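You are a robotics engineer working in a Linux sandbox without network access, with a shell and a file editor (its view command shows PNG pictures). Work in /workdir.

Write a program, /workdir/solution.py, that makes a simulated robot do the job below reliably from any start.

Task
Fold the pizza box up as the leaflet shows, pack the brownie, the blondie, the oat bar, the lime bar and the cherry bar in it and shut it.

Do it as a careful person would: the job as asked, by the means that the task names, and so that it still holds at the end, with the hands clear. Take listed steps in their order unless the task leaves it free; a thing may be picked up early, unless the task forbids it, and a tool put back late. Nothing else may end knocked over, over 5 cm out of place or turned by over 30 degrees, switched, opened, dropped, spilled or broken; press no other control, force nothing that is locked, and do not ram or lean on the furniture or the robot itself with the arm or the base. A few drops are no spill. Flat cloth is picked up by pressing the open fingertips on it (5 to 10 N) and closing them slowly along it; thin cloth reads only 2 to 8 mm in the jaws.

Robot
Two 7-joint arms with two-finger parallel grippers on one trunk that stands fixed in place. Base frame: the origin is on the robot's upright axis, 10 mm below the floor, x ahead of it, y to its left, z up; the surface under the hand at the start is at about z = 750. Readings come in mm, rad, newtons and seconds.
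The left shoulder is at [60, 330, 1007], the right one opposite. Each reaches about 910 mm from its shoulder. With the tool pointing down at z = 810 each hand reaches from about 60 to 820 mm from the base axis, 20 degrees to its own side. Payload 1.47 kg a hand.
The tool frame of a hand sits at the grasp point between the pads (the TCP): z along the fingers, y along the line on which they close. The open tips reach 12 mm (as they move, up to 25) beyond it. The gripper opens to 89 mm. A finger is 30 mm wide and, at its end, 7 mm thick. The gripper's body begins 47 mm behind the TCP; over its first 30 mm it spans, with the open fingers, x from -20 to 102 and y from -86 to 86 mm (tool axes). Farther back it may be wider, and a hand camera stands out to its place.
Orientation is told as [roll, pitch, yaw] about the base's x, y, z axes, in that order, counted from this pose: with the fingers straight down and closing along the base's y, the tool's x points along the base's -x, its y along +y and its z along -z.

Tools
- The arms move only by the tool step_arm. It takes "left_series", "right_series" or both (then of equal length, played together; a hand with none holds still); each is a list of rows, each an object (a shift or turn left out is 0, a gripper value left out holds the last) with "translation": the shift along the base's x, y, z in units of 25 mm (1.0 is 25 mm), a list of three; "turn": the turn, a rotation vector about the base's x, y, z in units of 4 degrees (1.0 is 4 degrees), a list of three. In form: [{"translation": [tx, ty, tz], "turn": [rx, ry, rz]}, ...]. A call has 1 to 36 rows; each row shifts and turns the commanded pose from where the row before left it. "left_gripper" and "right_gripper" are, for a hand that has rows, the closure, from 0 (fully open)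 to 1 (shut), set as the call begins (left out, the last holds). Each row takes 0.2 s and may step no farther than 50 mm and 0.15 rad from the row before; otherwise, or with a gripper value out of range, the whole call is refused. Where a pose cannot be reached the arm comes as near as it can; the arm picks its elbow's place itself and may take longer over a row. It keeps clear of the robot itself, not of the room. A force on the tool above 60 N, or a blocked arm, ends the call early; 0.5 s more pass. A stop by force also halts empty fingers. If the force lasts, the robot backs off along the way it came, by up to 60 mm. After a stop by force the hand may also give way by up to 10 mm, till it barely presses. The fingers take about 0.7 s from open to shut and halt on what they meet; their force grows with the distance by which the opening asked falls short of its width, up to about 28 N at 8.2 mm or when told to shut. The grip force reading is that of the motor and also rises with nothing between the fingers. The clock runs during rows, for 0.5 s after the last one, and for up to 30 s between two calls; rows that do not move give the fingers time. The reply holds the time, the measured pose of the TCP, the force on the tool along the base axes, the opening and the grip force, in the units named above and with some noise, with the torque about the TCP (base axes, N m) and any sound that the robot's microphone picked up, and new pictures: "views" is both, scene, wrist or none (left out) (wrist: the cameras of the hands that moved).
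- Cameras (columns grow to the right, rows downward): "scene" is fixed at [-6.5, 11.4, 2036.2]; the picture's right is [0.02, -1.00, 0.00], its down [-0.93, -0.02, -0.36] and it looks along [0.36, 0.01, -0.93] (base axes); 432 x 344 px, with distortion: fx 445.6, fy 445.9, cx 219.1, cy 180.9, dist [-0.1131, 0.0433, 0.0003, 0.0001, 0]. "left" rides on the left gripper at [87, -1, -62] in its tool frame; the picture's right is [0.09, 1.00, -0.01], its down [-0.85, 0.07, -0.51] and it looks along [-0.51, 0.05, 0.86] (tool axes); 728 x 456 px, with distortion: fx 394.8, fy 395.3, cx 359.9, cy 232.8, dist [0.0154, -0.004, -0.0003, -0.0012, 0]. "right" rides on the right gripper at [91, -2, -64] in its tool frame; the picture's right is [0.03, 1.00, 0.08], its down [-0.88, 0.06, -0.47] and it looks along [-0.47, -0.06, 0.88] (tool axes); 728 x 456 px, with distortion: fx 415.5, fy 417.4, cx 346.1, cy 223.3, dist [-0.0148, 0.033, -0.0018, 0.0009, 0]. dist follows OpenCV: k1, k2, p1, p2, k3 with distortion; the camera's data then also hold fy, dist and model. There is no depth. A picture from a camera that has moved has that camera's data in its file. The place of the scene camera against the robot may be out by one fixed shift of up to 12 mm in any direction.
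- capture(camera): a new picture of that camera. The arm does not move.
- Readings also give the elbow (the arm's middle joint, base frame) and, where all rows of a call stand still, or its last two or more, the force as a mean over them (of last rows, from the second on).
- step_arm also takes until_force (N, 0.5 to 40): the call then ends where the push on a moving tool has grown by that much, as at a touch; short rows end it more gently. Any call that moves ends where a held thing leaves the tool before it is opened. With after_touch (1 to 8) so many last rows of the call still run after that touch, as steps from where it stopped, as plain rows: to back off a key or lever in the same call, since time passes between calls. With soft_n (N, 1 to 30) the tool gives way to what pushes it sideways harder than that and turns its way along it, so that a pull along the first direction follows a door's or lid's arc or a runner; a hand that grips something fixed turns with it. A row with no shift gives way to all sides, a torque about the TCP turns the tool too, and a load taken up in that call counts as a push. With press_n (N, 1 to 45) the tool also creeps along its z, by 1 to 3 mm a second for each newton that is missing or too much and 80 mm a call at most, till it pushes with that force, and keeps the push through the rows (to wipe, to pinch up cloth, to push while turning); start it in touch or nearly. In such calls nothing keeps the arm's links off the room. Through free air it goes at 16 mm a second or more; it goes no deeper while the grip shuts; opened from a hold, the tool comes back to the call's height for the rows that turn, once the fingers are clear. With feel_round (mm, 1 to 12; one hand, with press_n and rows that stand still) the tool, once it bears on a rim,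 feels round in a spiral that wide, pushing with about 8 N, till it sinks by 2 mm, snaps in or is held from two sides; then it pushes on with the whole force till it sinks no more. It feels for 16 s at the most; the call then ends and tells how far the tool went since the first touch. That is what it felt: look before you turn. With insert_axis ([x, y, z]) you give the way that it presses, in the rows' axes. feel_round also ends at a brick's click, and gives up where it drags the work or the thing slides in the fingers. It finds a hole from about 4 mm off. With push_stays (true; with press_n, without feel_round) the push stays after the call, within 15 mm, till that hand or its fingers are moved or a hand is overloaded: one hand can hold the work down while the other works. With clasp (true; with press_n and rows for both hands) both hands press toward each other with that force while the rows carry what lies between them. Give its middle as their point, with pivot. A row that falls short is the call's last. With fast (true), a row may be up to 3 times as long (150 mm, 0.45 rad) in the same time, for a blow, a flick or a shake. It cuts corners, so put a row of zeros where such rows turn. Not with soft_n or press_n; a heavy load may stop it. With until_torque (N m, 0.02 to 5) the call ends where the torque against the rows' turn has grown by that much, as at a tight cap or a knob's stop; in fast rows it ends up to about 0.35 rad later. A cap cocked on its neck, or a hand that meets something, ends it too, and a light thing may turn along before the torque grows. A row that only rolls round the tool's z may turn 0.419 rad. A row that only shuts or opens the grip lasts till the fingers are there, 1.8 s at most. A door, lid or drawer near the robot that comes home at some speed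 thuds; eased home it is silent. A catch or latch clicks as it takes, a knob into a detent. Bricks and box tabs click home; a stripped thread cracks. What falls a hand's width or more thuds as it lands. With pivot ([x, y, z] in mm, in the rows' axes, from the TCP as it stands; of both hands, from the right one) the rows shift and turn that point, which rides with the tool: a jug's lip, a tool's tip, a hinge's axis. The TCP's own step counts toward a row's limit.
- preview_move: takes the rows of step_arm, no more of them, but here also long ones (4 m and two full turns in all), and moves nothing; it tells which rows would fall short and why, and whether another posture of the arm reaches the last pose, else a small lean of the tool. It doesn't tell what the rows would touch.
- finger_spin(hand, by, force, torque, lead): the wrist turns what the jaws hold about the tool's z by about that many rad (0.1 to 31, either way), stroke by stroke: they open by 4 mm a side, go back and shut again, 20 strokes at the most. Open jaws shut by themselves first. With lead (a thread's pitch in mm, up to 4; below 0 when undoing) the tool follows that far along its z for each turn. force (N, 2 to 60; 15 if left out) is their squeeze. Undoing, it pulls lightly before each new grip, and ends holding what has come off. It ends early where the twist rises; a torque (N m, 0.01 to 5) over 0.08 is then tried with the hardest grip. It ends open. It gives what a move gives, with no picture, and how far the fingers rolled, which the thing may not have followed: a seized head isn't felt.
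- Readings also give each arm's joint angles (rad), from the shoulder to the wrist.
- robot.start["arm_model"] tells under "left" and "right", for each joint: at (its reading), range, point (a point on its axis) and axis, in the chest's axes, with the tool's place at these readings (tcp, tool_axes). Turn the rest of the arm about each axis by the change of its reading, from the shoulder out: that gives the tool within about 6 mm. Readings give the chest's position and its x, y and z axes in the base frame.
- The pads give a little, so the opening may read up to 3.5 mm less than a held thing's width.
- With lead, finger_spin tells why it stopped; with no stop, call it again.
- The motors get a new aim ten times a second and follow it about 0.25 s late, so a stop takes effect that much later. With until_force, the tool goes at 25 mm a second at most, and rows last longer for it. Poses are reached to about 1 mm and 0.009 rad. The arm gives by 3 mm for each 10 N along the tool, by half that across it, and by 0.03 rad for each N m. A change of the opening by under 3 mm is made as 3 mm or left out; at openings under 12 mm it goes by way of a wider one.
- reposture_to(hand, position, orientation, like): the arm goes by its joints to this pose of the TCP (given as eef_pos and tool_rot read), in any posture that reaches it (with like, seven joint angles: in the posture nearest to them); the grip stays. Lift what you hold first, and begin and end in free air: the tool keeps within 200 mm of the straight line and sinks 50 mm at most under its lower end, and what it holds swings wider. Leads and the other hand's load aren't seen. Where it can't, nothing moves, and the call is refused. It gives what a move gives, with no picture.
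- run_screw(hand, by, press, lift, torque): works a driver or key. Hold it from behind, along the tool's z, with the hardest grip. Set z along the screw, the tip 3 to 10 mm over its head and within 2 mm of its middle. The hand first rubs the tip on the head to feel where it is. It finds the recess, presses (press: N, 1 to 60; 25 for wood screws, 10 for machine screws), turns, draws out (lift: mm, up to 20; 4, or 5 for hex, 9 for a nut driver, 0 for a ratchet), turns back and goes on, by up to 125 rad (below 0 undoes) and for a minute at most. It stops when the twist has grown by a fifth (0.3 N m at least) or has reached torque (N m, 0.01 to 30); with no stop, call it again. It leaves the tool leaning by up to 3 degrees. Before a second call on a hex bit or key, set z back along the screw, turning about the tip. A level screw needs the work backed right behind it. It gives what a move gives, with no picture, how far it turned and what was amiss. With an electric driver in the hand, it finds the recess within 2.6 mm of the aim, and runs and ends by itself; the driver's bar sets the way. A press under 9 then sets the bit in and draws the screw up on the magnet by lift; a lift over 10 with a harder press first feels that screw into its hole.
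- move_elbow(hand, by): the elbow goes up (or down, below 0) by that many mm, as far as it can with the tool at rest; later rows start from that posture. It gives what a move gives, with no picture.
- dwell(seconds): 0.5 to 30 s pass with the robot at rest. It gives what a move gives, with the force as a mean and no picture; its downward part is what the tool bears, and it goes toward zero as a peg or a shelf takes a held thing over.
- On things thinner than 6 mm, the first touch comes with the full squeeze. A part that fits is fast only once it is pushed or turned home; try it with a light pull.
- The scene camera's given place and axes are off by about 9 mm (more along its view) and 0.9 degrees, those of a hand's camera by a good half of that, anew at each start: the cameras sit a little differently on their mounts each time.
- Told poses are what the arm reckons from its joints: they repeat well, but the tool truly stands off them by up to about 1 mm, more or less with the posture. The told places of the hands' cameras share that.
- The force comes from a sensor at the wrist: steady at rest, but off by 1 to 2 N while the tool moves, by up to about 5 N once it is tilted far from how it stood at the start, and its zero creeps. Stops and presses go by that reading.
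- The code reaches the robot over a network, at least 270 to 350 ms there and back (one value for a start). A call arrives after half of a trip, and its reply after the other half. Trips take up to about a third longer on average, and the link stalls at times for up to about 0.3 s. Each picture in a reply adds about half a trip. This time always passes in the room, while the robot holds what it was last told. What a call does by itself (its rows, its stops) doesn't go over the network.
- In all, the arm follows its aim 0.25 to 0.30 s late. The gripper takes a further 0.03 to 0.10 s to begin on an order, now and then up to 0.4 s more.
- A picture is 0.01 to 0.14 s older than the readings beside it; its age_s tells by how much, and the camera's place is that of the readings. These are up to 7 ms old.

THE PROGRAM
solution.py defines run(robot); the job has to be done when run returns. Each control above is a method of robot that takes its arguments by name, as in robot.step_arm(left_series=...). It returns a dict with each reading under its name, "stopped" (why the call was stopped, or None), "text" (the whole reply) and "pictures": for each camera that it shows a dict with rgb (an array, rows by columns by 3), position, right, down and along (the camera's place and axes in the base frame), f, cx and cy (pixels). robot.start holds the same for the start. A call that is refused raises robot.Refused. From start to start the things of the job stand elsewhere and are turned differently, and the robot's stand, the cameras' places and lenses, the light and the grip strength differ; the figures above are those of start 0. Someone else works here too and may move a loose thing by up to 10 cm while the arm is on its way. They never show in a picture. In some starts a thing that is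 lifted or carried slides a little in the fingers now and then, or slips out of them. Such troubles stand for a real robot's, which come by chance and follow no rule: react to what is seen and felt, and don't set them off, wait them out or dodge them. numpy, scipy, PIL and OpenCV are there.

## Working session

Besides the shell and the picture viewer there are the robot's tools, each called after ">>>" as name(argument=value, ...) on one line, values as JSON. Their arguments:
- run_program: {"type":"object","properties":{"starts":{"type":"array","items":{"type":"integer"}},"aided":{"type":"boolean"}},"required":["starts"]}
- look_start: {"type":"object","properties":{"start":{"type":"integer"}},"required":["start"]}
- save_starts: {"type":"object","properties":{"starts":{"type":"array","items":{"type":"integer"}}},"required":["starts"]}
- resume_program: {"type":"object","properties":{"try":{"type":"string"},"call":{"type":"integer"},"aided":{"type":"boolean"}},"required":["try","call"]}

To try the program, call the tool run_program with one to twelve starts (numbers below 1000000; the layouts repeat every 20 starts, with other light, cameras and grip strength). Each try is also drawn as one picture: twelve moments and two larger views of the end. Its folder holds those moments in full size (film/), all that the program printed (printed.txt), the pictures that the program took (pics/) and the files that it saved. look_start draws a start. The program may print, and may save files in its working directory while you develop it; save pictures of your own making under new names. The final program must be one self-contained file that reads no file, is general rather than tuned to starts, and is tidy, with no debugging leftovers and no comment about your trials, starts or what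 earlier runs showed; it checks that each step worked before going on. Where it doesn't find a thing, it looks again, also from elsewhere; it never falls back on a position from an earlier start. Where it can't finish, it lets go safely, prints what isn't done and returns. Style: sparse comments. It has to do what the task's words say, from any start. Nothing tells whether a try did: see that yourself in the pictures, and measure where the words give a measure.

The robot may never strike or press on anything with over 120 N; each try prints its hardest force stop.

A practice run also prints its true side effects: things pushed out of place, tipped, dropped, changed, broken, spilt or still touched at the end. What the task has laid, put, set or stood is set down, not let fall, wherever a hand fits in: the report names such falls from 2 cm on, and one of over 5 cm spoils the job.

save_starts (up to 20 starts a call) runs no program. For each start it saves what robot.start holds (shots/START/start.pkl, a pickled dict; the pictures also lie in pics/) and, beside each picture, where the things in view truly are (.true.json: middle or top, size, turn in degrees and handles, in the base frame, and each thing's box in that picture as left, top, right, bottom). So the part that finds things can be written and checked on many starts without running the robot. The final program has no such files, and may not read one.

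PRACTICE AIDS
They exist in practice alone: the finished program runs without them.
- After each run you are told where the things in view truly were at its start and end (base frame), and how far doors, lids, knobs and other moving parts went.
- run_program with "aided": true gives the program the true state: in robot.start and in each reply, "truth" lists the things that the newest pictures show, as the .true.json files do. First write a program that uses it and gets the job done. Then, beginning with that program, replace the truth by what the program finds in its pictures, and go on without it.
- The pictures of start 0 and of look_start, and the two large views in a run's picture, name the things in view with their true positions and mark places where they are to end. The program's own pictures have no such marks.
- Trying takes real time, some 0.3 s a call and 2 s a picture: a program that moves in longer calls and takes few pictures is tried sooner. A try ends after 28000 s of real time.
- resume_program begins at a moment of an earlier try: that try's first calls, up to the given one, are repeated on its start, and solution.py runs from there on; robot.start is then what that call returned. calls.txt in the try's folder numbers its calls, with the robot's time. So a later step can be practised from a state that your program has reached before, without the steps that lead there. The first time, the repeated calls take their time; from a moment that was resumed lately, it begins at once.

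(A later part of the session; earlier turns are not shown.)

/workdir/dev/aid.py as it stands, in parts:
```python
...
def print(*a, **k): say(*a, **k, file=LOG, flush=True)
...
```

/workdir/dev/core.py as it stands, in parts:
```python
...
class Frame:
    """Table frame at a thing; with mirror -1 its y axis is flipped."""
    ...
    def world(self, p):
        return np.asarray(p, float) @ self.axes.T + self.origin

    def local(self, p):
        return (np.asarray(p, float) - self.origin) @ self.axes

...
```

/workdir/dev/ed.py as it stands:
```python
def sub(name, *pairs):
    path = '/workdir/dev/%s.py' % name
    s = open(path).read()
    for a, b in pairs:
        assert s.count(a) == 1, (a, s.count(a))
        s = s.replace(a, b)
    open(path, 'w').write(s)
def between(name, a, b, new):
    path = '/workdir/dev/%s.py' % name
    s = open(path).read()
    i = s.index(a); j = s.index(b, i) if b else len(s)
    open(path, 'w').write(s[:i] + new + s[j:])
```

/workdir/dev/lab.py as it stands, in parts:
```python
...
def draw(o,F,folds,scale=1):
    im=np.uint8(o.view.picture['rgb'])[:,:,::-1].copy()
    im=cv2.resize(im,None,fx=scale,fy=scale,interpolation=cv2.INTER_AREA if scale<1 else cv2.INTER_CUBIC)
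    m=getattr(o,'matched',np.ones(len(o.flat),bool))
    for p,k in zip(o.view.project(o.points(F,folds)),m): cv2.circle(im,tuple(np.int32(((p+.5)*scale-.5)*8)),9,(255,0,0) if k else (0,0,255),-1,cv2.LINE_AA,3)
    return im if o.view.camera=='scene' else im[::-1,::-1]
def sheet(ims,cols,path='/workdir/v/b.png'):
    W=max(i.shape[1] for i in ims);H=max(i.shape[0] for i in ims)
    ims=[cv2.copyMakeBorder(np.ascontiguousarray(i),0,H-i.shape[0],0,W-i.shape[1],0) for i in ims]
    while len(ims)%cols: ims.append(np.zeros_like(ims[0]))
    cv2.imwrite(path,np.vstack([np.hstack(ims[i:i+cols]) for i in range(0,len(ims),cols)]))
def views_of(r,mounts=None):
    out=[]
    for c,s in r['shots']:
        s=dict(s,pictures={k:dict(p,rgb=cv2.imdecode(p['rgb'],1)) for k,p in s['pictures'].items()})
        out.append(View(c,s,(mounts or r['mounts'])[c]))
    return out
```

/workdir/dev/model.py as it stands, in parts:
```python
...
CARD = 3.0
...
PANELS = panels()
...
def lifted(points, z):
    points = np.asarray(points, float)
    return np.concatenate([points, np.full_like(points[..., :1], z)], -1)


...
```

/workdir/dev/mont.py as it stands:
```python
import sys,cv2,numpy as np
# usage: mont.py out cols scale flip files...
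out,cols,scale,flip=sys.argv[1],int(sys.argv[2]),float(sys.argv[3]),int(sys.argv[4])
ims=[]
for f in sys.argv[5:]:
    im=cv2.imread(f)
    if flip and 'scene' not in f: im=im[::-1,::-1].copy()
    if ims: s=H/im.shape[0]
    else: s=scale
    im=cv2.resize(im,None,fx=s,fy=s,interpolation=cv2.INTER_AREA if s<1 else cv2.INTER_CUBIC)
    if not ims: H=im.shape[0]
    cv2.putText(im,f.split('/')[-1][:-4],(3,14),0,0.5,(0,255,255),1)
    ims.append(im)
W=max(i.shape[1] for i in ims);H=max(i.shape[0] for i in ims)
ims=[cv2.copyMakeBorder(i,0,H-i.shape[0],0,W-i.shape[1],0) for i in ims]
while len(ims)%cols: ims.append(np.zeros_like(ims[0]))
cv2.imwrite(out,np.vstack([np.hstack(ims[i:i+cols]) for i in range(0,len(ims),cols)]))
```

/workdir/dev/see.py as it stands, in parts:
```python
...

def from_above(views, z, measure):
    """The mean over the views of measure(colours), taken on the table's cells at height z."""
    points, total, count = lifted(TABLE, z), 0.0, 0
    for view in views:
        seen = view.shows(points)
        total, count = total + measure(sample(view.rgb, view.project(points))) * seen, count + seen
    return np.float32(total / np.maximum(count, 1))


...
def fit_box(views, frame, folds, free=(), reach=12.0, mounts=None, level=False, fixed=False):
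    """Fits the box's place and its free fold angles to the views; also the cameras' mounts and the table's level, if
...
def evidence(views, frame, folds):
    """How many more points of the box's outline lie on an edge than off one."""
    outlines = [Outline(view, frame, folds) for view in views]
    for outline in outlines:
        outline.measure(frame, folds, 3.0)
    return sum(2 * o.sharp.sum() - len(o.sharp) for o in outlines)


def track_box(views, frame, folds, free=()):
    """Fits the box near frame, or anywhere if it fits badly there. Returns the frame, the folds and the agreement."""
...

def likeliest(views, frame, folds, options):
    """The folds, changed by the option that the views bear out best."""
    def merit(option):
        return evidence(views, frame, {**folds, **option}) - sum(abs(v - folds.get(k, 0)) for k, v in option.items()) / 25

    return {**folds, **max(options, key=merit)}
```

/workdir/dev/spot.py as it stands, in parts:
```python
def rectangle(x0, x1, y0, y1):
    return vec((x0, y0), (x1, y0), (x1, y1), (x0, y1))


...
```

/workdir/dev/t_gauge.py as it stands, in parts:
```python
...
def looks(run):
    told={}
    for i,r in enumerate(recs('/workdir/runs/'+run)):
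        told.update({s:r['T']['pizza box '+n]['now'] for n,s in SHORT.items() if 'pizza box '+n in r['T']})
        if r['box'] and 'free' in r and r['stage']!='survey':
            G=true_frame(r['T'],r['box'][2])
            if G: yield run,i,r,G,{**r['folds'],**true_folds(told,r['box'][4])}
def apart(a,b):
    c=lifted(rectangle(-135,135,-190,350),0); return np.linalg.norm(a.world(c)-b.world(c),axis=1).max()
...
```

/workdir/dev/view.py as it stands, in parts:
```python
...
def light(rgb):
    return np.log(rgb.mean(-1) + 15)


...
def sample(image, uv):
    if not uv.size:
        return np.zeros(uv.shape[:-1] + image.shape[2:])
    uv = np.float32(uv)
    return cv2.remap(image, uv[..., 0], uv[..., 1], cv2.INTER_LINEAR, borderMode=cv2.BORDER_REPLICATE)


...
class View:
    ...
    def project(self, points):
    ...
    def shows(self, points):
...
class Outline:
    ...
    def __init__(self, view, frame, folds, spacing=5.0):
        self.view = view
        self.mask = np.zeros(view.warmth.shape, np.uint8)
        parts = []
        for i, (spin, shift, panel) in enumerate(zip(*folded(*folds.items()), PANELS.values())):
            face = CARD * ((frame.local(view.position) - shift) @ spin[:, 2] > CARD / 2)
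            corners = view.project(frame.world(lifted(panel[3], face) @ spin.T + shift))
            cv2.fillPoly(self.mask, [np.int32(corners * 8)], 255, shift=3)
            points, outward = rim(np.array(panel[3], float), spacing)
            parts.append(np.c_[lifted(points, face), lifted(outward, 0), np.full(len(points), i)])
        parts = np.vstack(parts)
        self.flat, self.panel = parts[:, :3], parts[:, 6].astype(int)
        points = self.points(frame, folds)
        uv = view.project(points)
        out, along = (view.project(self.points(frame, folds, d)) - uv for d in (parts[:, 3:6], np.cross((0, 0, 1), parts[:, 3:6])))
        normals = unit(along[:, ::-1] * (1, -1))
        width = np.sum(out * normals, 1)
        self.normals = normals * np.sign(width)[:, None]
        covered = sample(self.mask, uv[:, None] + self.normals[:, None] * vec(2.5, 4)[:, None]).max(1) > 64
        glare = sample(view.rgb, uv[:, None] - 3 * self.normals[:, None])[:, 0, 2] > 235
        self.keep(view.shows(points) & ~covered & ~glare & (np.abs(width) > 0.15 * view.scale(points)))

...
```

View /workdir/v/a.png

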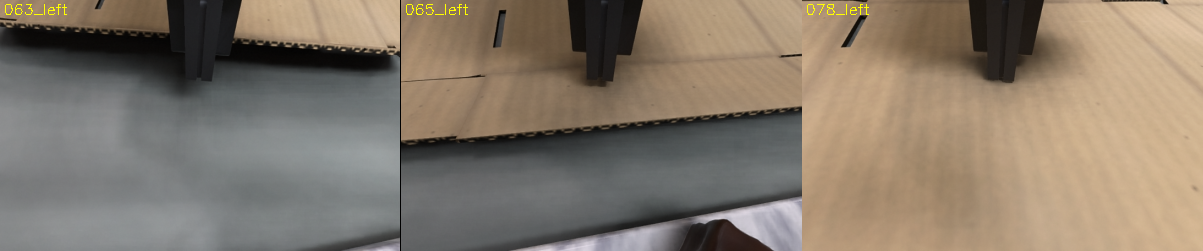

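```bash
cd /workdir && cut -c1-170 runs/099_start0/log.txt | sed 's/  */ /g' | sed -n '/latched/,$p'; echo == 19;  cut -c1-220 runs/099_start19/log.txt | sed 's/  */ /g' | sed -n '/^crease_wings/,/^crease_back/p;/^pack/,$p'; echo == 6;  cut -c1-220 runs/099_start6/log.txt | sed 's/  */ /g' | sed -n '/^crease_wings/,/^crease_back/p;/^pack/,$p'
```

```text
 latched [ -1.5 -87.5 50.4] F[ 0 1 28] [-5. 53.1 3.7] F[ 0 -6 44] wt=90 ['heard: click, click']
 L12 t=374 ok 0.48 moved 2.1 err [ 1.3 -0.1] 0.5 iw=89
crease_wings
 L13 t=388 ok 0.79 moved 1.3 err [0.1 0.5] -0.0 
 edge [-137.4 240.7 0.7] F[-5 0 4] [136. 239.8 -0.1] F[6 0 2] 
FAILED Failure('stopped in row 8 (right hand): the arm was blocked (hand on something outside); the commanded pose is now the measured one') [('dev_run', 1375), ('crease_
 failed [-138.6 240.5 1. ] F[ 0 -1 1] [134.7 239.8 -0. ] F[1 0 0] 
== 19
crease_wings
 L13 t=398 ok 0.77 moved 1.4 err [ 0.7 -0.2] 0.1 
 edge [-137.5 239.4 -1.1] F[-6 0 0] [136.3 240.8 0.2] F[7 1 1] 
 loaded [-137.5 240. -0.9] F[-40 0 0] [135.8 240.9 0.2] F[40 1 3] 
 pry [-125.7 239.9 28.9] F[-23 -2 18] [128.2 240.9 22.4] F[27 2 10] Lw=53 Rw=34 
 released [-141.3 240.1 15.1] F[0 0 0] [142.3 240.8 14.4] F[ 0 0 -1] Lw=28 Rw=14 
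crease_back
pack
 hover [ 258.5 -196.8 12. ] q 0.89 ('blondie', array([-0.7, -0.9]), 0, array([-1., -1.]))
 grip 0.5 1.0 grip -0.9 2.9 L22 t=643 ok 0.65 moved 1.9 err [ 1.3 -0.7] 0.1 
 set [-31.2 0.5 9.9] F[0 0 0] ELBOW 367 
 packed [-32.3 1.4 3. ] q 0.56 ('blondie', array([-0.6, 0.4]), 0, array([-0.7, 1.3]))
 hover [296.4 158. 12. ] q 0.84 ('lime bar', array([ 0.6, -0.7]), 0, array([-0.9, -1.7]))
 grip 0.5 0.8 grip -1.1 2.8 L26 t=698 ok 0.32 moved 3.6 err [-0.5 2.1] -0.0 
 set [-31. -52.6 11.8] F[ 0 0 -1] 
 packed [-29.7 -46.4 3. ] q 0.41 ('lime bar', array([0.9, 5.5]), -1, array([3.9, 0.1]))
 hover [288.4 56.7 12. ] q 0.88 ('cherry bar', array([ 0.1, -1.1]), 0, array([-1.1, -1.8]))
 grip 0.5 0.6FAILED Failure('stopped in row 1 (left hand): the held thing left the tool; the commanded pose is now the measured one') [('dev_run', 1375), ('pack', 1275), ('pack_one', 1249), ('squeeze', 1224), ('grip', 
 failed [289.6 55.8 19.4] F[0 1 0] 
== 6
crease_wings
 L13 t=402 ok 0.71 moved 4.9 err [1.9 0.5] 0.8 
 edge [-137.9 239.9 0.4] F[-6 0 3] [136.2 239.8 0.3] F[7 1 2] 
 loaded [-137.6 240. 0.4] F[-40 -2 5] [136. 240.2 0.4] F[42 2 2] 
 pry [-132.8 240.1 20.3] F[-28 1 8] [129.1 239.9 22.7] F[28 1 11] Lw=30 Rw=34 
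 released [-141.9 240. 13.9] F[0 0 0] [142.5 239.8 14.8] F[1 1 0] Lw=13 Rw=15 
crease_back
pack
 hover [246.2 188.1 12. ] q 0.88 ('oat bar', array([ 0.1, -0.7]), 0, array([-2.6, -3.4]))
 grip 0.5 3.1 L21 t=638 ok 0.44 moved 0.6 err [-0.9 0.7] -0.4 
 set [-30.8 0.5 7. ] F[1 0 0] 
 packed [-31.6 0.2 3. ] q 0.69 ('oat bar', array([-0.7, -0.9]), 0, array([-3.6, -0.9]))
 hover [ 266.3 -125. 12. ] q 0.86 ('blondie', array([-1.2, 0.7]), 0, array([-1.3, -1.5]))
 grip 0.5 0.7 grip -1.1 2.5 L25 t=688 ok 0.78 moved 2.3 err [-1.6 1.5] -0.2 
 set [-30.7 -51.3 7.6] F[0 0 0] ELBOW 364 
 packed [-31.8 -44.8 3. ] q 0.52 ('blondie', array([-1.1, 8.2]), 0, array([0.1, 0. ]))
 hover [259.1 103.1 12. ] q 0.88 ('lime bar', array([-0.2, -0.2]), 0, array([-1.5, -2.5]))
 grip 0.5 1.0 grip -0.9 3.0 L29 t=743 ok 0.63 moved 7.5 err [-0.5 -1.5] 1.0 
 set [-30.8 54.3 7.4] F[1 1 1] 
 packed [-31.7 55.4 3. ] q 0.74 ('lime bar', array([-1. , 0.4]), 0, array([ 0.9, -3.6]))
 hover [244.6 25.6 12. ] q 0.75 ('brownie', array([-0.2, 0.1]), 0, array([-2.6, -2.8]))
 grip 0.5 0.6 grip -1.2 1.2 grip -2.5 2.2 grip -3.2 2.3 L33 t=797 ok 0.80 moved 3.6 err [-1.9 1.3] -0.3 
 set [ 31.1 -30.1 6.6] F[0 0 0] ELBOW 363 
 packed [ 29. -30.4 3. ] q 0.52 ('brownie', array([-2.6, 0.8]), -3, array([-3.9, -0.5]))
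 hover [268.8 -36.7 12. ] q 0.89 ('cherry bar', array([-0.7, -0.7]), 0, array([-1.2, -2.5]))
 grip 0.5 0.1 grip -1.3 1.8 grip -2.2 3.7 L37 t=856 ok 0.77 moved 5.4 err [-2.6 2. ] -0.5 
 set [31.1 33.6 7.3] F[0 0 0] ELBOW 365 
 packed [30.3 33.2 3. ] q 0.80 ('cherry bar', array([-0.6, 1.4]), 0, array([-1.5, -1.5]))
shut_lid
 L39 t=888 ok 0.67 moved 3.0 err [ 1.2 -1.1] 0.4 
 under [ -1.8 -101. 46.2] F[ 0 -2 19] [ -0.7 312.1 29.3] F[0 1 0] fw=90 
 lid 50 [ -1.8 -101.1 46.2] F[ 0 -2 20] [-0.5 48.1 98.3] F[0 3 1] bw=91 lid=48 
 ridge [ 0.2 -107.1 25.1] F[ 0 -1 0] [-1.3 87. 51.1] F[ 0 1 38] lid=74 
 L40 t=924 ok 0.56 moved 6.6 err [-1.2 0.5] 0.8 
 half [ 0.2 -106. 60.7] F[ 1 -2 0] [-1.3 87.6 51. ] F[-1 3 38] fl=83 
 in [ 0.1 -93.4 55.6] F[ 1 -3 0] [-1.3 87.9 51. ] F[-1 3 39] fl=102 
 gape 6 [ -1. -96.7 53.5] F[ 0 -6 0] [-1.2 87.1 50.6] F[ 0 7 40] lid=83 fl=98 
 away [-1.1 86.8 50.5] F[ 0 6 39] fl=95 
 home [-1. 86.6 50.5] F[ 0 9 44] lid=91 fl=89 
 off [ 0. 85. 69.5] F[1 1 0] bw=88 lid=94 fl=85 
 L41 t=950 ok 0.64 moved 7.0 err [-2.7 2. ] -0.9 
```

```bash
cd /workdir && cat dev/t_gauge.py; for s in 6 19; do grep -h " L[0-9]" runs/099_start$s/log.txt | sed 's/  */ /g' | cut -c1-60 | awk '{printf "%s ok%s %s%s%s%s%s | ", $1,$4,$8,$9,$10,$11,$12}'; echo; done
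```

```text
exec(open('/workdir/dev/lab.py').read())
from multiprocessing import Pool
def true_folds(told,mirror):
    L,R=('near','far')[::mirror]
    m={'Ls':L+' side','Rs':R+' side','Lfe':L+' front ear','Rfe':R+' front ear','Lbe':L+' back ear','Rbe':R+' back ear','fw':'front','wt':'top','iw':'inner','bw':'back','lid':'lid','Lw':L+' wing','Rw':R+' wing','fl':'flap'}
    return {m[k]:v for k,v in told.items()}
def looks(run):
    told={}
    for i,r in enumerate(recs('/workdir/runs/'+run)):
        told.update({s:r['T']['pizza box '+n]['now'] for n,s in SHORT.items() if 'pizza box '+n in r['T']})
        if r['box'] and 'free' in r and r['stage']!='survey':
            G=true_frame(r['T'],r['box'][2])
            if G: yield run,i,r,G,{**r['folds'],**true_folds(told,r['box'][4])}
def apart(a,b):
    c=lifted(rectangle(-135,135,-190,350),0); return np.linalg.norm(a.world(c)-b.world(c),axis=1).max()
def one(x):
    run,i,r,G,folds=x; views=views_of(r); t0=time.time()
    F,f,ok=track_box(views,G,folds)
    out='%s %d %s ok%.2f'%(run[:3]+run[9:],i,r['stage'][:10],ok)
    part={'fold_sides':['side','ear'],'fold_ears':['side','ear'],'crease_wings':['wing'],'crease_back':['wing','back'],'raise_back':['wing','back'],'fold_flap':['flap','back'],'fold_wings':['wing','flap']}.get(r['stage'],[])
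    for n in PANELS:
        if any(n.endswith(p) for p in part):
            t=folds.get(n,0); res=[]
            for wrong in (0,95) if n!='back' else (0,40):
                res.append(likeliest(views,F,{**folds,n:wrong},[{n:a} for a in (range(-50 if 'ear' in n else 0,111,5) if n!='back' else np.arange(0,60,1.5))])[n])
            if max(abs(v-t) for v in res)>8: out+=' %s %d:%d/%d'%(''.join(w[0] for w in n.split()),t,*res)
    rng=np.random.default_rng(i); bad=[]
    for d in (20,50,100):
        a=rng.uniform(0,360); H=Frame(*(G.origin+vec(d*cosd(a),d*sind(a),0)),G.yaw+rng.uniform(-5,5),G.mirror)
        K,_,k=track_box(views,H,folds)
        if apart(K,G)>6: bad.append('%d:%.2f'%(d,k))
    return out+(' LOST '+' '.join(bad) if bad else '')
if __name__=='__main__':
    L=[x for run in sys.argv[1:] for x in looks(run)]
    t0=time.time()
    with Pool(4) as p:
        for l in p.map(one,L): print(l)
    print((time.time()-t0)*4/len(L))
L4 ok0.87 [-0.0.8]0.2 | L5 ok0.87 [-0.71.]0.5 | L6 ok0.89 [-0.60.1]0.1 | L7 ok0.75 [-0.5-0.3]0.2Rs=93Rfe=-4 | L8 ok0.80 [-0.90.4]0.0 | L9 ok0.82 [-1.11.4]-0.1Lbe=98Rbe=9 | L10 ok0.80 [-0.5-0.2]-0.0Ls=92Rs=9 | L11 ok0.57 [1.21.]-0.2wt=76 | L12 ok0.59 [-2.11.1]-0.2 | L13 ok0.71 [1.90.5]0.8 | L14 ok0.64 [-0.31.2]-0.1 | L15 ok0.78 [0.81.4]0.2bw=8 | L16 ok0.70 [-1.40.5]-0.0bw=8 | L17 ok0.69 [-1.6-0.9]-0.2bw=11fl=5 | L18 ok0.69 [-1.30.4]-0.3bw=13Rw=10 | grip okL21 moved0.6err[-0.90.7] | grip okgrip t=688ok0.78moved2.3 | grip okgrip t=743ok0.63moved7.5 | grip okgrip -2.52.2grip-3.22.3 | grip okgrip -2.23.7L37t=856ok | L39 ok0.67 [1.2-1.1]0.4 | L40 ok0.56 [-1.20.5]0.8 | L41 ok0.64 [-2.72.]-0.9 | 
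L4 ok0.86 [0.11.]-0.0 | L5 ok0.84 [-0.31.]0.2 | L6 ok0.95 [0.1-0.6]-0.0 | L7 ok0.69 [0.3-0.5]-0.1Rs=94 | L8 ok0.76 [-0.1-0.5]-0.1 | L9 ok0.81 [0.-0.5]0.1Lbe=99 | L10 ok0.77 [0.1-0.6]-0.1Ls=92 | L11 ok0.47 [-1.31.3]-0.2wt=77iw=10 | L12 ok0.60 [1.2-0.5]0.2 | L13 ok0.77 [0.7-0.2]0.1 | L14 ok0.65 [1.70.8]0.2 | L15 ok0.64 [1.50.6]0.1 | L16 ok0.76 [0.91.5]0.1bw=8 | L17 ok0.72 [0.50.3]0.4bw=8 | L18 ok0.63 [1.2-0.4]0.1bw=10 | L19 ok0.66 [0.3-0.3]-0.2bw=12 | grip okgrip t=643ok0.65moved1.9 | grip okgrip t=698ok0.32moved3.6 | 
```

```bash
cd /workdir && cat > dev/t_ear.py <<'EOF'
exec(open('/workdir/dev/t_gauge.py').read().split("def one")[0])
def one(x):
    run,i,r,G,folds=x; views=views_of(r)
    F,f,ok=track_box(views,G,r['folds'])
    out='%s %d ok%.2f'%(run[:3]+run[9:],i,ok)
    for n in PANELS:
        if 'ear' in n:
            e=[evidence(views,F,{**r['folds'],n:a}) for a in (95,*range(-50,41,5))]
            out+='  %d:%d'%(folds[n],max(e[1:])-e[0])
    return out
L=[x for run in sys.argv[1:] for x in looks(run) if x[2]['stage']=='fold_ears']
with Pool(2) as p:
    for l in p.map(one,L): print(l)
EOF
python3 dev/t_ear.py 099_start{5,17,12,19,0,6}
```

```text
0995 8 ok0.60  93:-49  -43:34  -43:12  0:131  -44:6  -44:3
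0995 9 ok0.61  93:-141  99:5  98:9  0:141  95:1  96:7
09917 8 ok0.57  93:-114  -42:8  -42:8  0:35  -43:-2  -43:42
09917 9 ok0.45  93:-57  98:12  98:9  0:35  96:5  96:5
09912 8 ok0.63  93:-155  -43:38  -43:11  0:136  -43:16  -43:33
09912 9 ok0.54  93:-152  97:5  96:11  0:46  95:13  96:6
09919 8 ok0.60  90:-55  -40:7  -40:8  0:83  -43:2  -43:17
09919 9 ok0.53  90:-99  98:3  98:6  0:52  95:4  95:5
0990 8 ok0.48  93:-52  -43:11  -43:16  0:106  -43:0  -43:4
0990 9 ok0.53  93:-116  99:8  97:7  0:69  94:7  95:7
0996 8 ok0.57  93:-115  -43:36  -43:13  0:128  -43:9  -43:13
0996 9 ok0.56  93:-153  98:8  98:6  0:145  95:3  94:4
```

```bash
cd /workdir && cat > dev/t_ear.py <<'EOF'
exec(open('/workdir/dev/t_gauge.py').read().split("def one")[0])
def one(x):
    run,i,r,G,folds=x; views=views_of(r)
    F,f,ok=track_box(views,G,r['folds'],['near side','far side'])
    out='%s %d ok%.2f %d %d'%(run[:3]+run[9:],i,ok,f['near side'],f['far side'])
    for n in PANELS:
        if n.endswith(' ear'):
            e=[evidence(views,F,{**f,n:a}) for a in (95,*range(-50,41,5))]
            out+='  %d:%d'%(folds[n],max(e[1:])-e[0])
    if run.endswith('17'): sheet([draw(o,F,f,.6) for o in fit_box(views,F,f)[2][:2]],2,'/workdir/v/e%d.png'%i)
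    return out
L=[x for run in sys.argv[1:] for x in looks(run) if x[2]['stage']=='fold_ears']
with Pool(2) as p:
    for l in p.map(one,L): print(l)
EOF
python3 dev/t_ear.py 099_start{5,17,12,19,0,6}; python3 dev/mont.py v/a.png 1 1 0 v/e8.png v/e9.png
```

```text
0995 8 ok0.62 91 90  -43:35  -43:9  -44:16  -44:-1
0995 9 ok0.78 85 85  99:5  98:6  95:2  96:4
09917 8 ok0.65 90 88  -42:6  -42:7  -43:10  -43:52
09917 9 ok0.76 85 86  98:1  98:3  96:0  96:-2
09912 8 ok0.72 92 88  -43:54  -43:15  -43:3  -43:36
09912 9 ok0.71 86 104  97:1  96:6  95:9  96:11
09919 8 ok0.67 88 89  -40:16  -40:8  -43:12  -43:9
09919 9 ok0.82 86 87  98:1  98:11  95:0  95:-1
0990 8 ok0.56 91 87  -43:23  -43:13  -43:0  -43:4
0990 9 ok0.77 85 85  99:7  97:8  94:4  95:2
0996 8 ok0.69 92 88  -43:38  -43:15  -43:14  -43:23
0996 9 ok0.85 84 86  98:1  98:-3  95:1  94:-4
```

View /workdir/v/a.png

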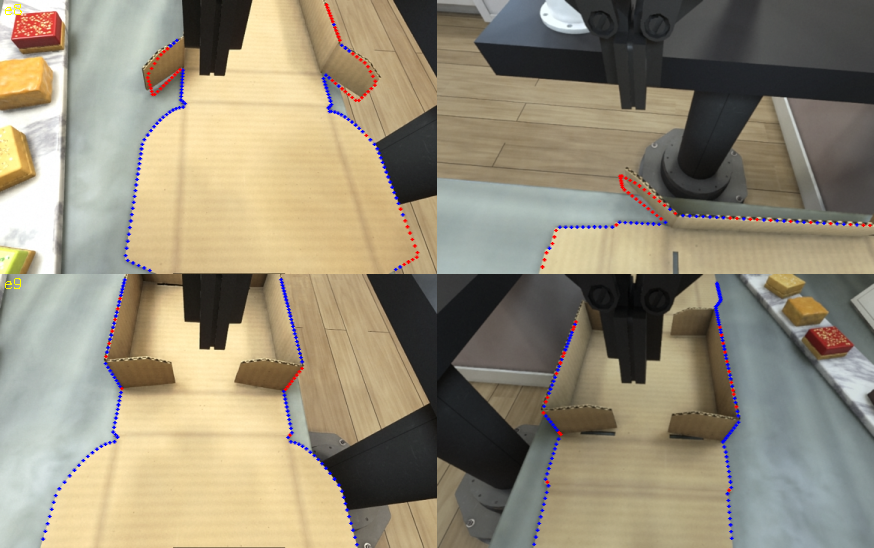

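```bash
cd /workdir && cat > dev/t_ear.py <<'EOF'
exec(open('/workdir/dev/t_gauge.py').read().split("def one")[0])
def line_shows(views, a, b, across):
    points = np.linspace(a, b, 12)[:, None] + np.linspace(-1, 1, 25)[:, None] * across
    steps = [np.ptp(light(sample(v.rgb, v.project(points))), axis=1)[v.shows(points).all(1)] for v in views]
    steps=np.concatenate(steps)
    return np.percentile(steps,30) if len(steps) else np.nan, len(steps)
def one(x):
    run,i,r,G,folds=x; views=views_of(r)
    F,f,ok=track_box(views,G,r['folds'],['near side','far side'])
    out='%s %d ok%.2f'%(run[:3]+run[9:],i,ok)
    for end,part in ((-1,'front'),(1,'back')):
        for at,s in (('near',-1),('far',1)):
            out+='  %d:%.2f/%d'%(folds[f'{at} {part} ear'],*line_shows(views[:2],F.world((45*s,86*end,45)),F.world((62*s,87*end,47)),F.axes[:,1]*8))
    return out
L=[x for run in sys.argv[1:] for x in looks(run) if x[2]['stage']=='fold_ears']
with Pool(2) as p:
    for l in p.map(one,L): print(l)
EOF
python3 dev/t_ear.py 099_start{5,17,12,19,0,6}
```

```text
0995 8 ok0.62  -43:0.63/12  -44:nan/0  -43:0.03/12  -44:nan/0
0995 9 ok0.78  99:0.43/12  95:0.58/12  98:0.68/12  96:0.63/12
09917 8 ok0.65  -42:0.53/9  -43:nan/0  -42:0.04/12  -43:nan/0
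09917 9 ok0.76  98:0.49/12  96:0.44/12  98:0.67/12  96:0.72/12
09912 8 ok0.72  -43:0.62/8  -43:nan/0  -43:0.05/12  -43:nan/0
09912 9 ok0.71  97:0.69/12  95:0.70/12  96:0.72/12  96:0.60/12
09919 8 ok0.67  -40:0.53/12  -43:nan/0  -40:0.04/12  -43:nan/0
09919 9 ok0.82  98:0.60/12  95:0.51/12  98:0.68/12  95:0.65/12
0990 8 ok0.56  -43:0.47/12  -43:nan/0  -43:0.05/12  -43:nan/0
0990 9 ok0.77  99:0.52/12  94:0.57/12  97:0.46/12  95:0.53/12
0996 8 ok0.69  -43:0.57/8  -43:nan/0  -43:0.04/12  -43:nan/0
0996 9 ok0.85  98:0.46/12  95:0.56/12  98:0.56/12  94:0.55/12
```

```bash
cd /workdir && cat > dev/t_acc.py <<'EOF'
exec(open('/workdir/dev/t_gauge.py').read().split("def one")[0])
EXTRA=eval(os.environ.get('EXTRA','{}'))
def one(x):
    run,i,r,G,folds=x; views=views_of(r); t0=time.time()
    free=list(r['free'])
    if 'back' in free and 'lid' not in free and os.environ.get('LID'): free.append('lid')
    F,f,ok=track_box(views,Frame(*r['box']),r['folds'],free)
    lidish=r['stage'] in ('crease_wings','crease_back','raise_back','fold_flap','fold_wings')
    c=lifted(rectangle(-85,85,*((200,313) if lidish else (-90,90))),0)
    e=np.abs(G.local(F.world(c))-c).max(0)[:2]
    return run,i,r['stage'],ok,e,time.time()-t0
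L=[x for run in sys.argv[1:] for x in looks(run) if x[2]['stage']!='slide_blank']
with Pool(2) as p: R=p.map(one,L)
for st in dict.fromkeys(r[2] for r in R):
    Q=[r for r in R if r[2]==st]; ok=np.array([r[3] for r in Q]); e=np.array([r[4] for r in Q])
    print('%-16s n=%d ok %.2f/%.2f err mean %s max %s t %.1f'%(st,len(Q),ok.min(),ok.mean(),e.mean(0),e.max(0),max(r[5] for r in Q)), [(r[0][:3]+r[0][9:],r[1]) for r in Q if r[4].max()>3.5])
EOF
R="099_start5 099_start0 099_start19 099_start6 095_start21 098_start6"; python3 dev/t_acc.py $R
python3 - <<'EOF'
import sys; sys.path.insert(0,'dev')
from ed import *
sub('view',
("""            face = CARD * ((frame.local(view.position) - shift) @ spin[:, 2] > CARD / 2)
""","""            eye = (frame.local(view.position) - shift) @ spin
            face = CARD * (eye[2] > CARD / 2)
"""),
("""            parts.append(np.c_[lifted(points, face), lifted(outward, 0), np.full(len(points), i)])
""","""            rim_shows = (np.sum((eye[:2] - points) * outward, 1) > 0) & (outward @ spin[2, :2] > 0.6)
            parts.append(np.c_[points, np.where(rim_shows, CARD - face, face), lifted(outward, 0), np.full(len(points), i)])
"""))
EOF
LID=1 python3 dev/t_acc.py $R
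```

```text
fold_sides       n=8 ok 0.64/0.81 err mean [0.5 0.3] max [0.7 0.6] t 0.4 []
fold_ears        n=10 ok 0.66/0.76 err mean [0.9 0.6] max [1.3 1.6] t 0.4 []
raise_front      n=5 ok 0.70/0.76 err mean [0.5 0.4] max [0.6 0.8] t 0.2 []
roll_inner_wall  n=10 ok 0.33/0.50 err mean [2.  2.3] max [ 2.8 10.9] t 2.1 [('0995', 11)]
crease_wings     n=4 ok 0.68/0.74 err mean [1.2 1. ] max [2.4 1.6] t 0.2 []
crease_back      n=4 ok 0.55/0.62 err mean [0.7 1.3] max [1.1 1.9] t 1.5 []
raise_back       n=3 ok 0.60/0.71 err mean [0.7 1.8] max [0.9 2.1] t 1.7 []
fold_flap        n=4 ok 0.50/0.68 err mean [1.4 0.7] max [1.8 1. ] t 1.5 []
fold_wings       n=7 ok 0.61/0.68 err mean [1.1 0.9] max [2.4 2.1] t 1.6 []
pack             n=7 ok 0.32/0.63 err mean [1.9 1.9] max [3.4 2.9] t 2.0 []
shut_lid         n=5 ok 0.56/0.63 err mean [2.8 2.2] max [4.1 3.4] t 1.6 [('0996', 41)]
fold_sides       n=8 ok 0.63/0.81 err mean [0.5 0.4] max [1.  0.6] t 0.4 []
fold_ears        n=10 ok 0.68/0.79 err mean [0.9 0.6] max [1.3 0.8] t 0.4 []
raise_front      n=5 ok 0.69/0.76 err mean [0.5 0.4] max [0.6 0.8] t 0.2 []
roll_inner_wall  n=10 ok 0.34/0.53 err mean [0.7 1.9] max [1.2 9.9] t 2.0 [('0995', 11)]
crease_wings     n=4 ok 0.65/0.72 err mean [1.1 0.9] max [2.1 1.4] t 0.2 []
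crease_back      n=4 ok 0.57/0.65 err mean [0.7 1.2] max [1.1 1.7] t 1.4 []
raise_back       n=3 ok 0.74/0.75 err mean [0.4 1.3] max [0.7 1.6] t 1.6 []
fold_flap        n=4 ok 0.62/0.72 err mean [1. 1.] max [1.6 1.6] t 1.5 []
fold_wings       n=7 ok 0.66/0.72 err mean [0.9 0.8] max [1.7 1.4] t 0.5 []
pack             n=7 ok 0.35/0.63 err mean [1.5 1.8] max [4. 3.] t 2.1 [('0996', 21)]
shut_lid         n=5 ok 0.59/0.63 err mean [1.  1.1] max [2.  1.5] t 1.5 []
```

```bash
cd /workdir && python3 - <<'EOF'
import sys; sys.path.insert(0,'dev')
from ed import *
between('see','def likeliest(',None,'''def likeliest(views, frame, folds, name):
    """The folds, with that state of the named panel which the views bear out best."""
    def merit(option):
        return evidence(views, frame, {**folds, **option}) - sum(abs(v - folds.get(k, 0)) for k, v in option.items()) / 25

    names, states = STATES.get(name, ([name], product(range(0, 111, 10))))
    return {**folds, **max([{}] + [dict(zip(names, state)) for state in states], key=merit)}
''')
sub('see',("""

def from_above(""","""STATES = {
    'front': (('front', 'top', 'inner'), [(0, 0, 0), *product((0, 15, 30, 45), (3, 40), (20, 65)), (90, 75, 105), (90, 90, 90)]),
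    'back': (('back', 'lid'), [*product(range(0, 46, 3), (0, 8)), *product((54, 88), range(10, 95, 6))])}


def from_above("""))
EOF
cat > dev/t_g2.py <<'EOF'
exec(open('/workdir/dev/t_gauge.py').read().split("def one")[0])
def gauge(views,F,folds,names):
    for _ in range(2):
        for n in names: folds=likeliest(views,F,folds,n)
        F,folds,ok=track_box(views,F,folds,names+['lid']*('back' in names))
    return F,folds,ok
def one(x):
    run,i,r,G,folds=x; views=views_of(r); t0=time.time()
    W=['near wing','far wing']
    names={'fold_sides':['near side','far side'],'raise_front':['front'],'roll_inner_wall':['front'],'crease_wings':W,'crease_back':W,'raise_back':['back']+W,'fold_flap':['back','flap'],'fold_wings':['back','flap']+W,'shut_lid':['back']}.get(r['stage'])
    if not names: return
    out='%s %d'%(run[:3]+run[9:],i); res=[]
    for wrong in (0,90):
        w={n:wrong for n in names if n!='back'}
        if 'front' in w: w.update(top=wrong,inner=wrong)
        if r['stage']=='shut_lid': w.update(back=wrong,lid=wrong)
        res.append(gauge(views,Frame(*r['box']),{**r['folds'],**w},names))
    out+=' ok%.2f/%.2f d%.0f/%.0f'%(res[0][2],res[1][2],apart(res[0][0],G),apart(res[1][0],G))
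    for n in names+['lid']*('back' in names): out+=' %s %d:%d/%d'%(''.join(w[0] for w in n.split()),folds.get(n,0),res[0][1][n],res[1][1][n])
    return out+' t%.0f'%((time.time()-t0)/2)
L=[x for run in sys.argv[1:] for x in looks(run)]
with Pool(2) as p:
    for l in p.map(one,L):
        if l: print(l)
EOF
python3 dev/t_g2.py 099_start5 099_start19 099_start6 095_start21
```

```text
0995 6 ok0.93/0.93 d0/0 ns 0:0/0 fs 0:0/0 t2
0995 7 ok0.53/0.53 d1/1 ns 93:84/84 fs 94:95/95 t5
0995 10 ok0.74/0.74 d1/1 f 0:0/0 t1
0995 11 ok0.57/0.57 d1/1 f 7:-2/-2 t5
0995 12 ok0.55/0.55 d1/1 f 7:8/8 t4
09919 6 ok0.95/0.95 d1/1 ns 0:0/0 fs 0:0/0 t1
09919 7 ok0.60/0.60 d1/1 ns 90:86/86 fs 94:94/94 t4
09919 10 ok0.78/0.78 d1/1 f 0:0/0 t1
09919 11 ok0.47/0.50 d1/1 f 89:89/89 t4
09919 12 ok0.65/0.64 d1/1 f 89:89/89 t1
09919 13 ok0.79/0.79 d1/1 nw 0:-2/-2 fw 0:0/0 t1
09919 14 ok0.69/0.69 d2/2 nw 0:21/21 fw 14:14/14 t1
09919 15 ok0.67/0.68 d2/2 nw 0:20/20 fw 14:14/14 t1
09919 16 ok0.76/0.76 d2/2 b 7:8/8 nw 0:24/24 fw 14:15/15 l 0:0/0 t4
09919 17 ok0.71/0.72 d2/2 b 7:7/7 f 1:1/1 l 0:0/0 t3
09919 18 ok0.76/0.76 d2/2 b 9:8/8 f 53:54/54 nw 27:28/28 fw 15:15/15 l 0:0/0 t5
09919 19 ok0.69/0.69 d1/1 b 12:11/11 f 53:52/52 nw 100:73/73 fw 100:103/103 l 0:1/1 t5
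0996 6 ok0.89/0.89 d1/1 ns 0:0/0 fs 0:-2/-2 t1
0996 7 ok0.61/0.61 d1/1 ns 93:149/149 fs 93:95/95 t4
0996 10 ok0.78/0.78 d1/1 f 0:0/0 t1
0996 11 ok0.57/0.58 d2/3 f 89:89/89 t4
0996 12 ok0.68/0.68 d2/2 f 89:89/89 t1
0996 13 ok0.71/0.71 d2/2 nw 0:-1/-1 fw 0:-4/-4 t1
0996 14 ok0.74/0.74 d1/1 nw 0:13/13 fw 14:12/12 t2
0996 15 ok0.79/0.78 d2/2 b 7:8/8 nw 0:12/12 fw 14:16/15 l 0:-2/-2 t5
0996 16 ok0.76/0.76 d3/3 b 8:7/7 f 1:3/3 l 0:0/0 t3
0996 17 ok0.83/0.83 d1/1 b 10:7/7 f 53:54/54 nw 12:12/12 fw 16:15/15 l 0:4/4 t6
0996 18 ok0.76/0.76 d2/1 b 13:10/10 f 53:51/51 nw 100:127/127 fw 100:101/101 l 0:3/3 t7
0996 39 ok0.64/0.64 d1/1 b 13:7/7 l 0:6/6 t3
0996 40 ok0.59/0.59 d5/5 b 90:92/92 l 73:71/71 t6
0996 41 ok0.63/0.63 d2/2 b 87:89/89 l 94:87/87 t4
09521 0 ok0.84/0.83 d2/2 b 4:4/4 f 1:-2/-2 l 5:5/5 t5
09521 4 ok0.83/0.70 d1/1 b 8:7/67 f 51:52/53 nw 27:28/87 fw 21:21/90 l 6:6/96 t5
09521 7 ok0.80/0.80 d0/0 b 8:8/8 f 51:52/52 nw 100:105/106 fw 100:103/104 l 6:5/5 t6
09521 8 ok0.65/0.65 d1/1 b 8:4/4 l 6:8/8 t4
09521 17 ok0.64/0.65 d4/4 b 87:89/88 l 94:87/88 t3
```

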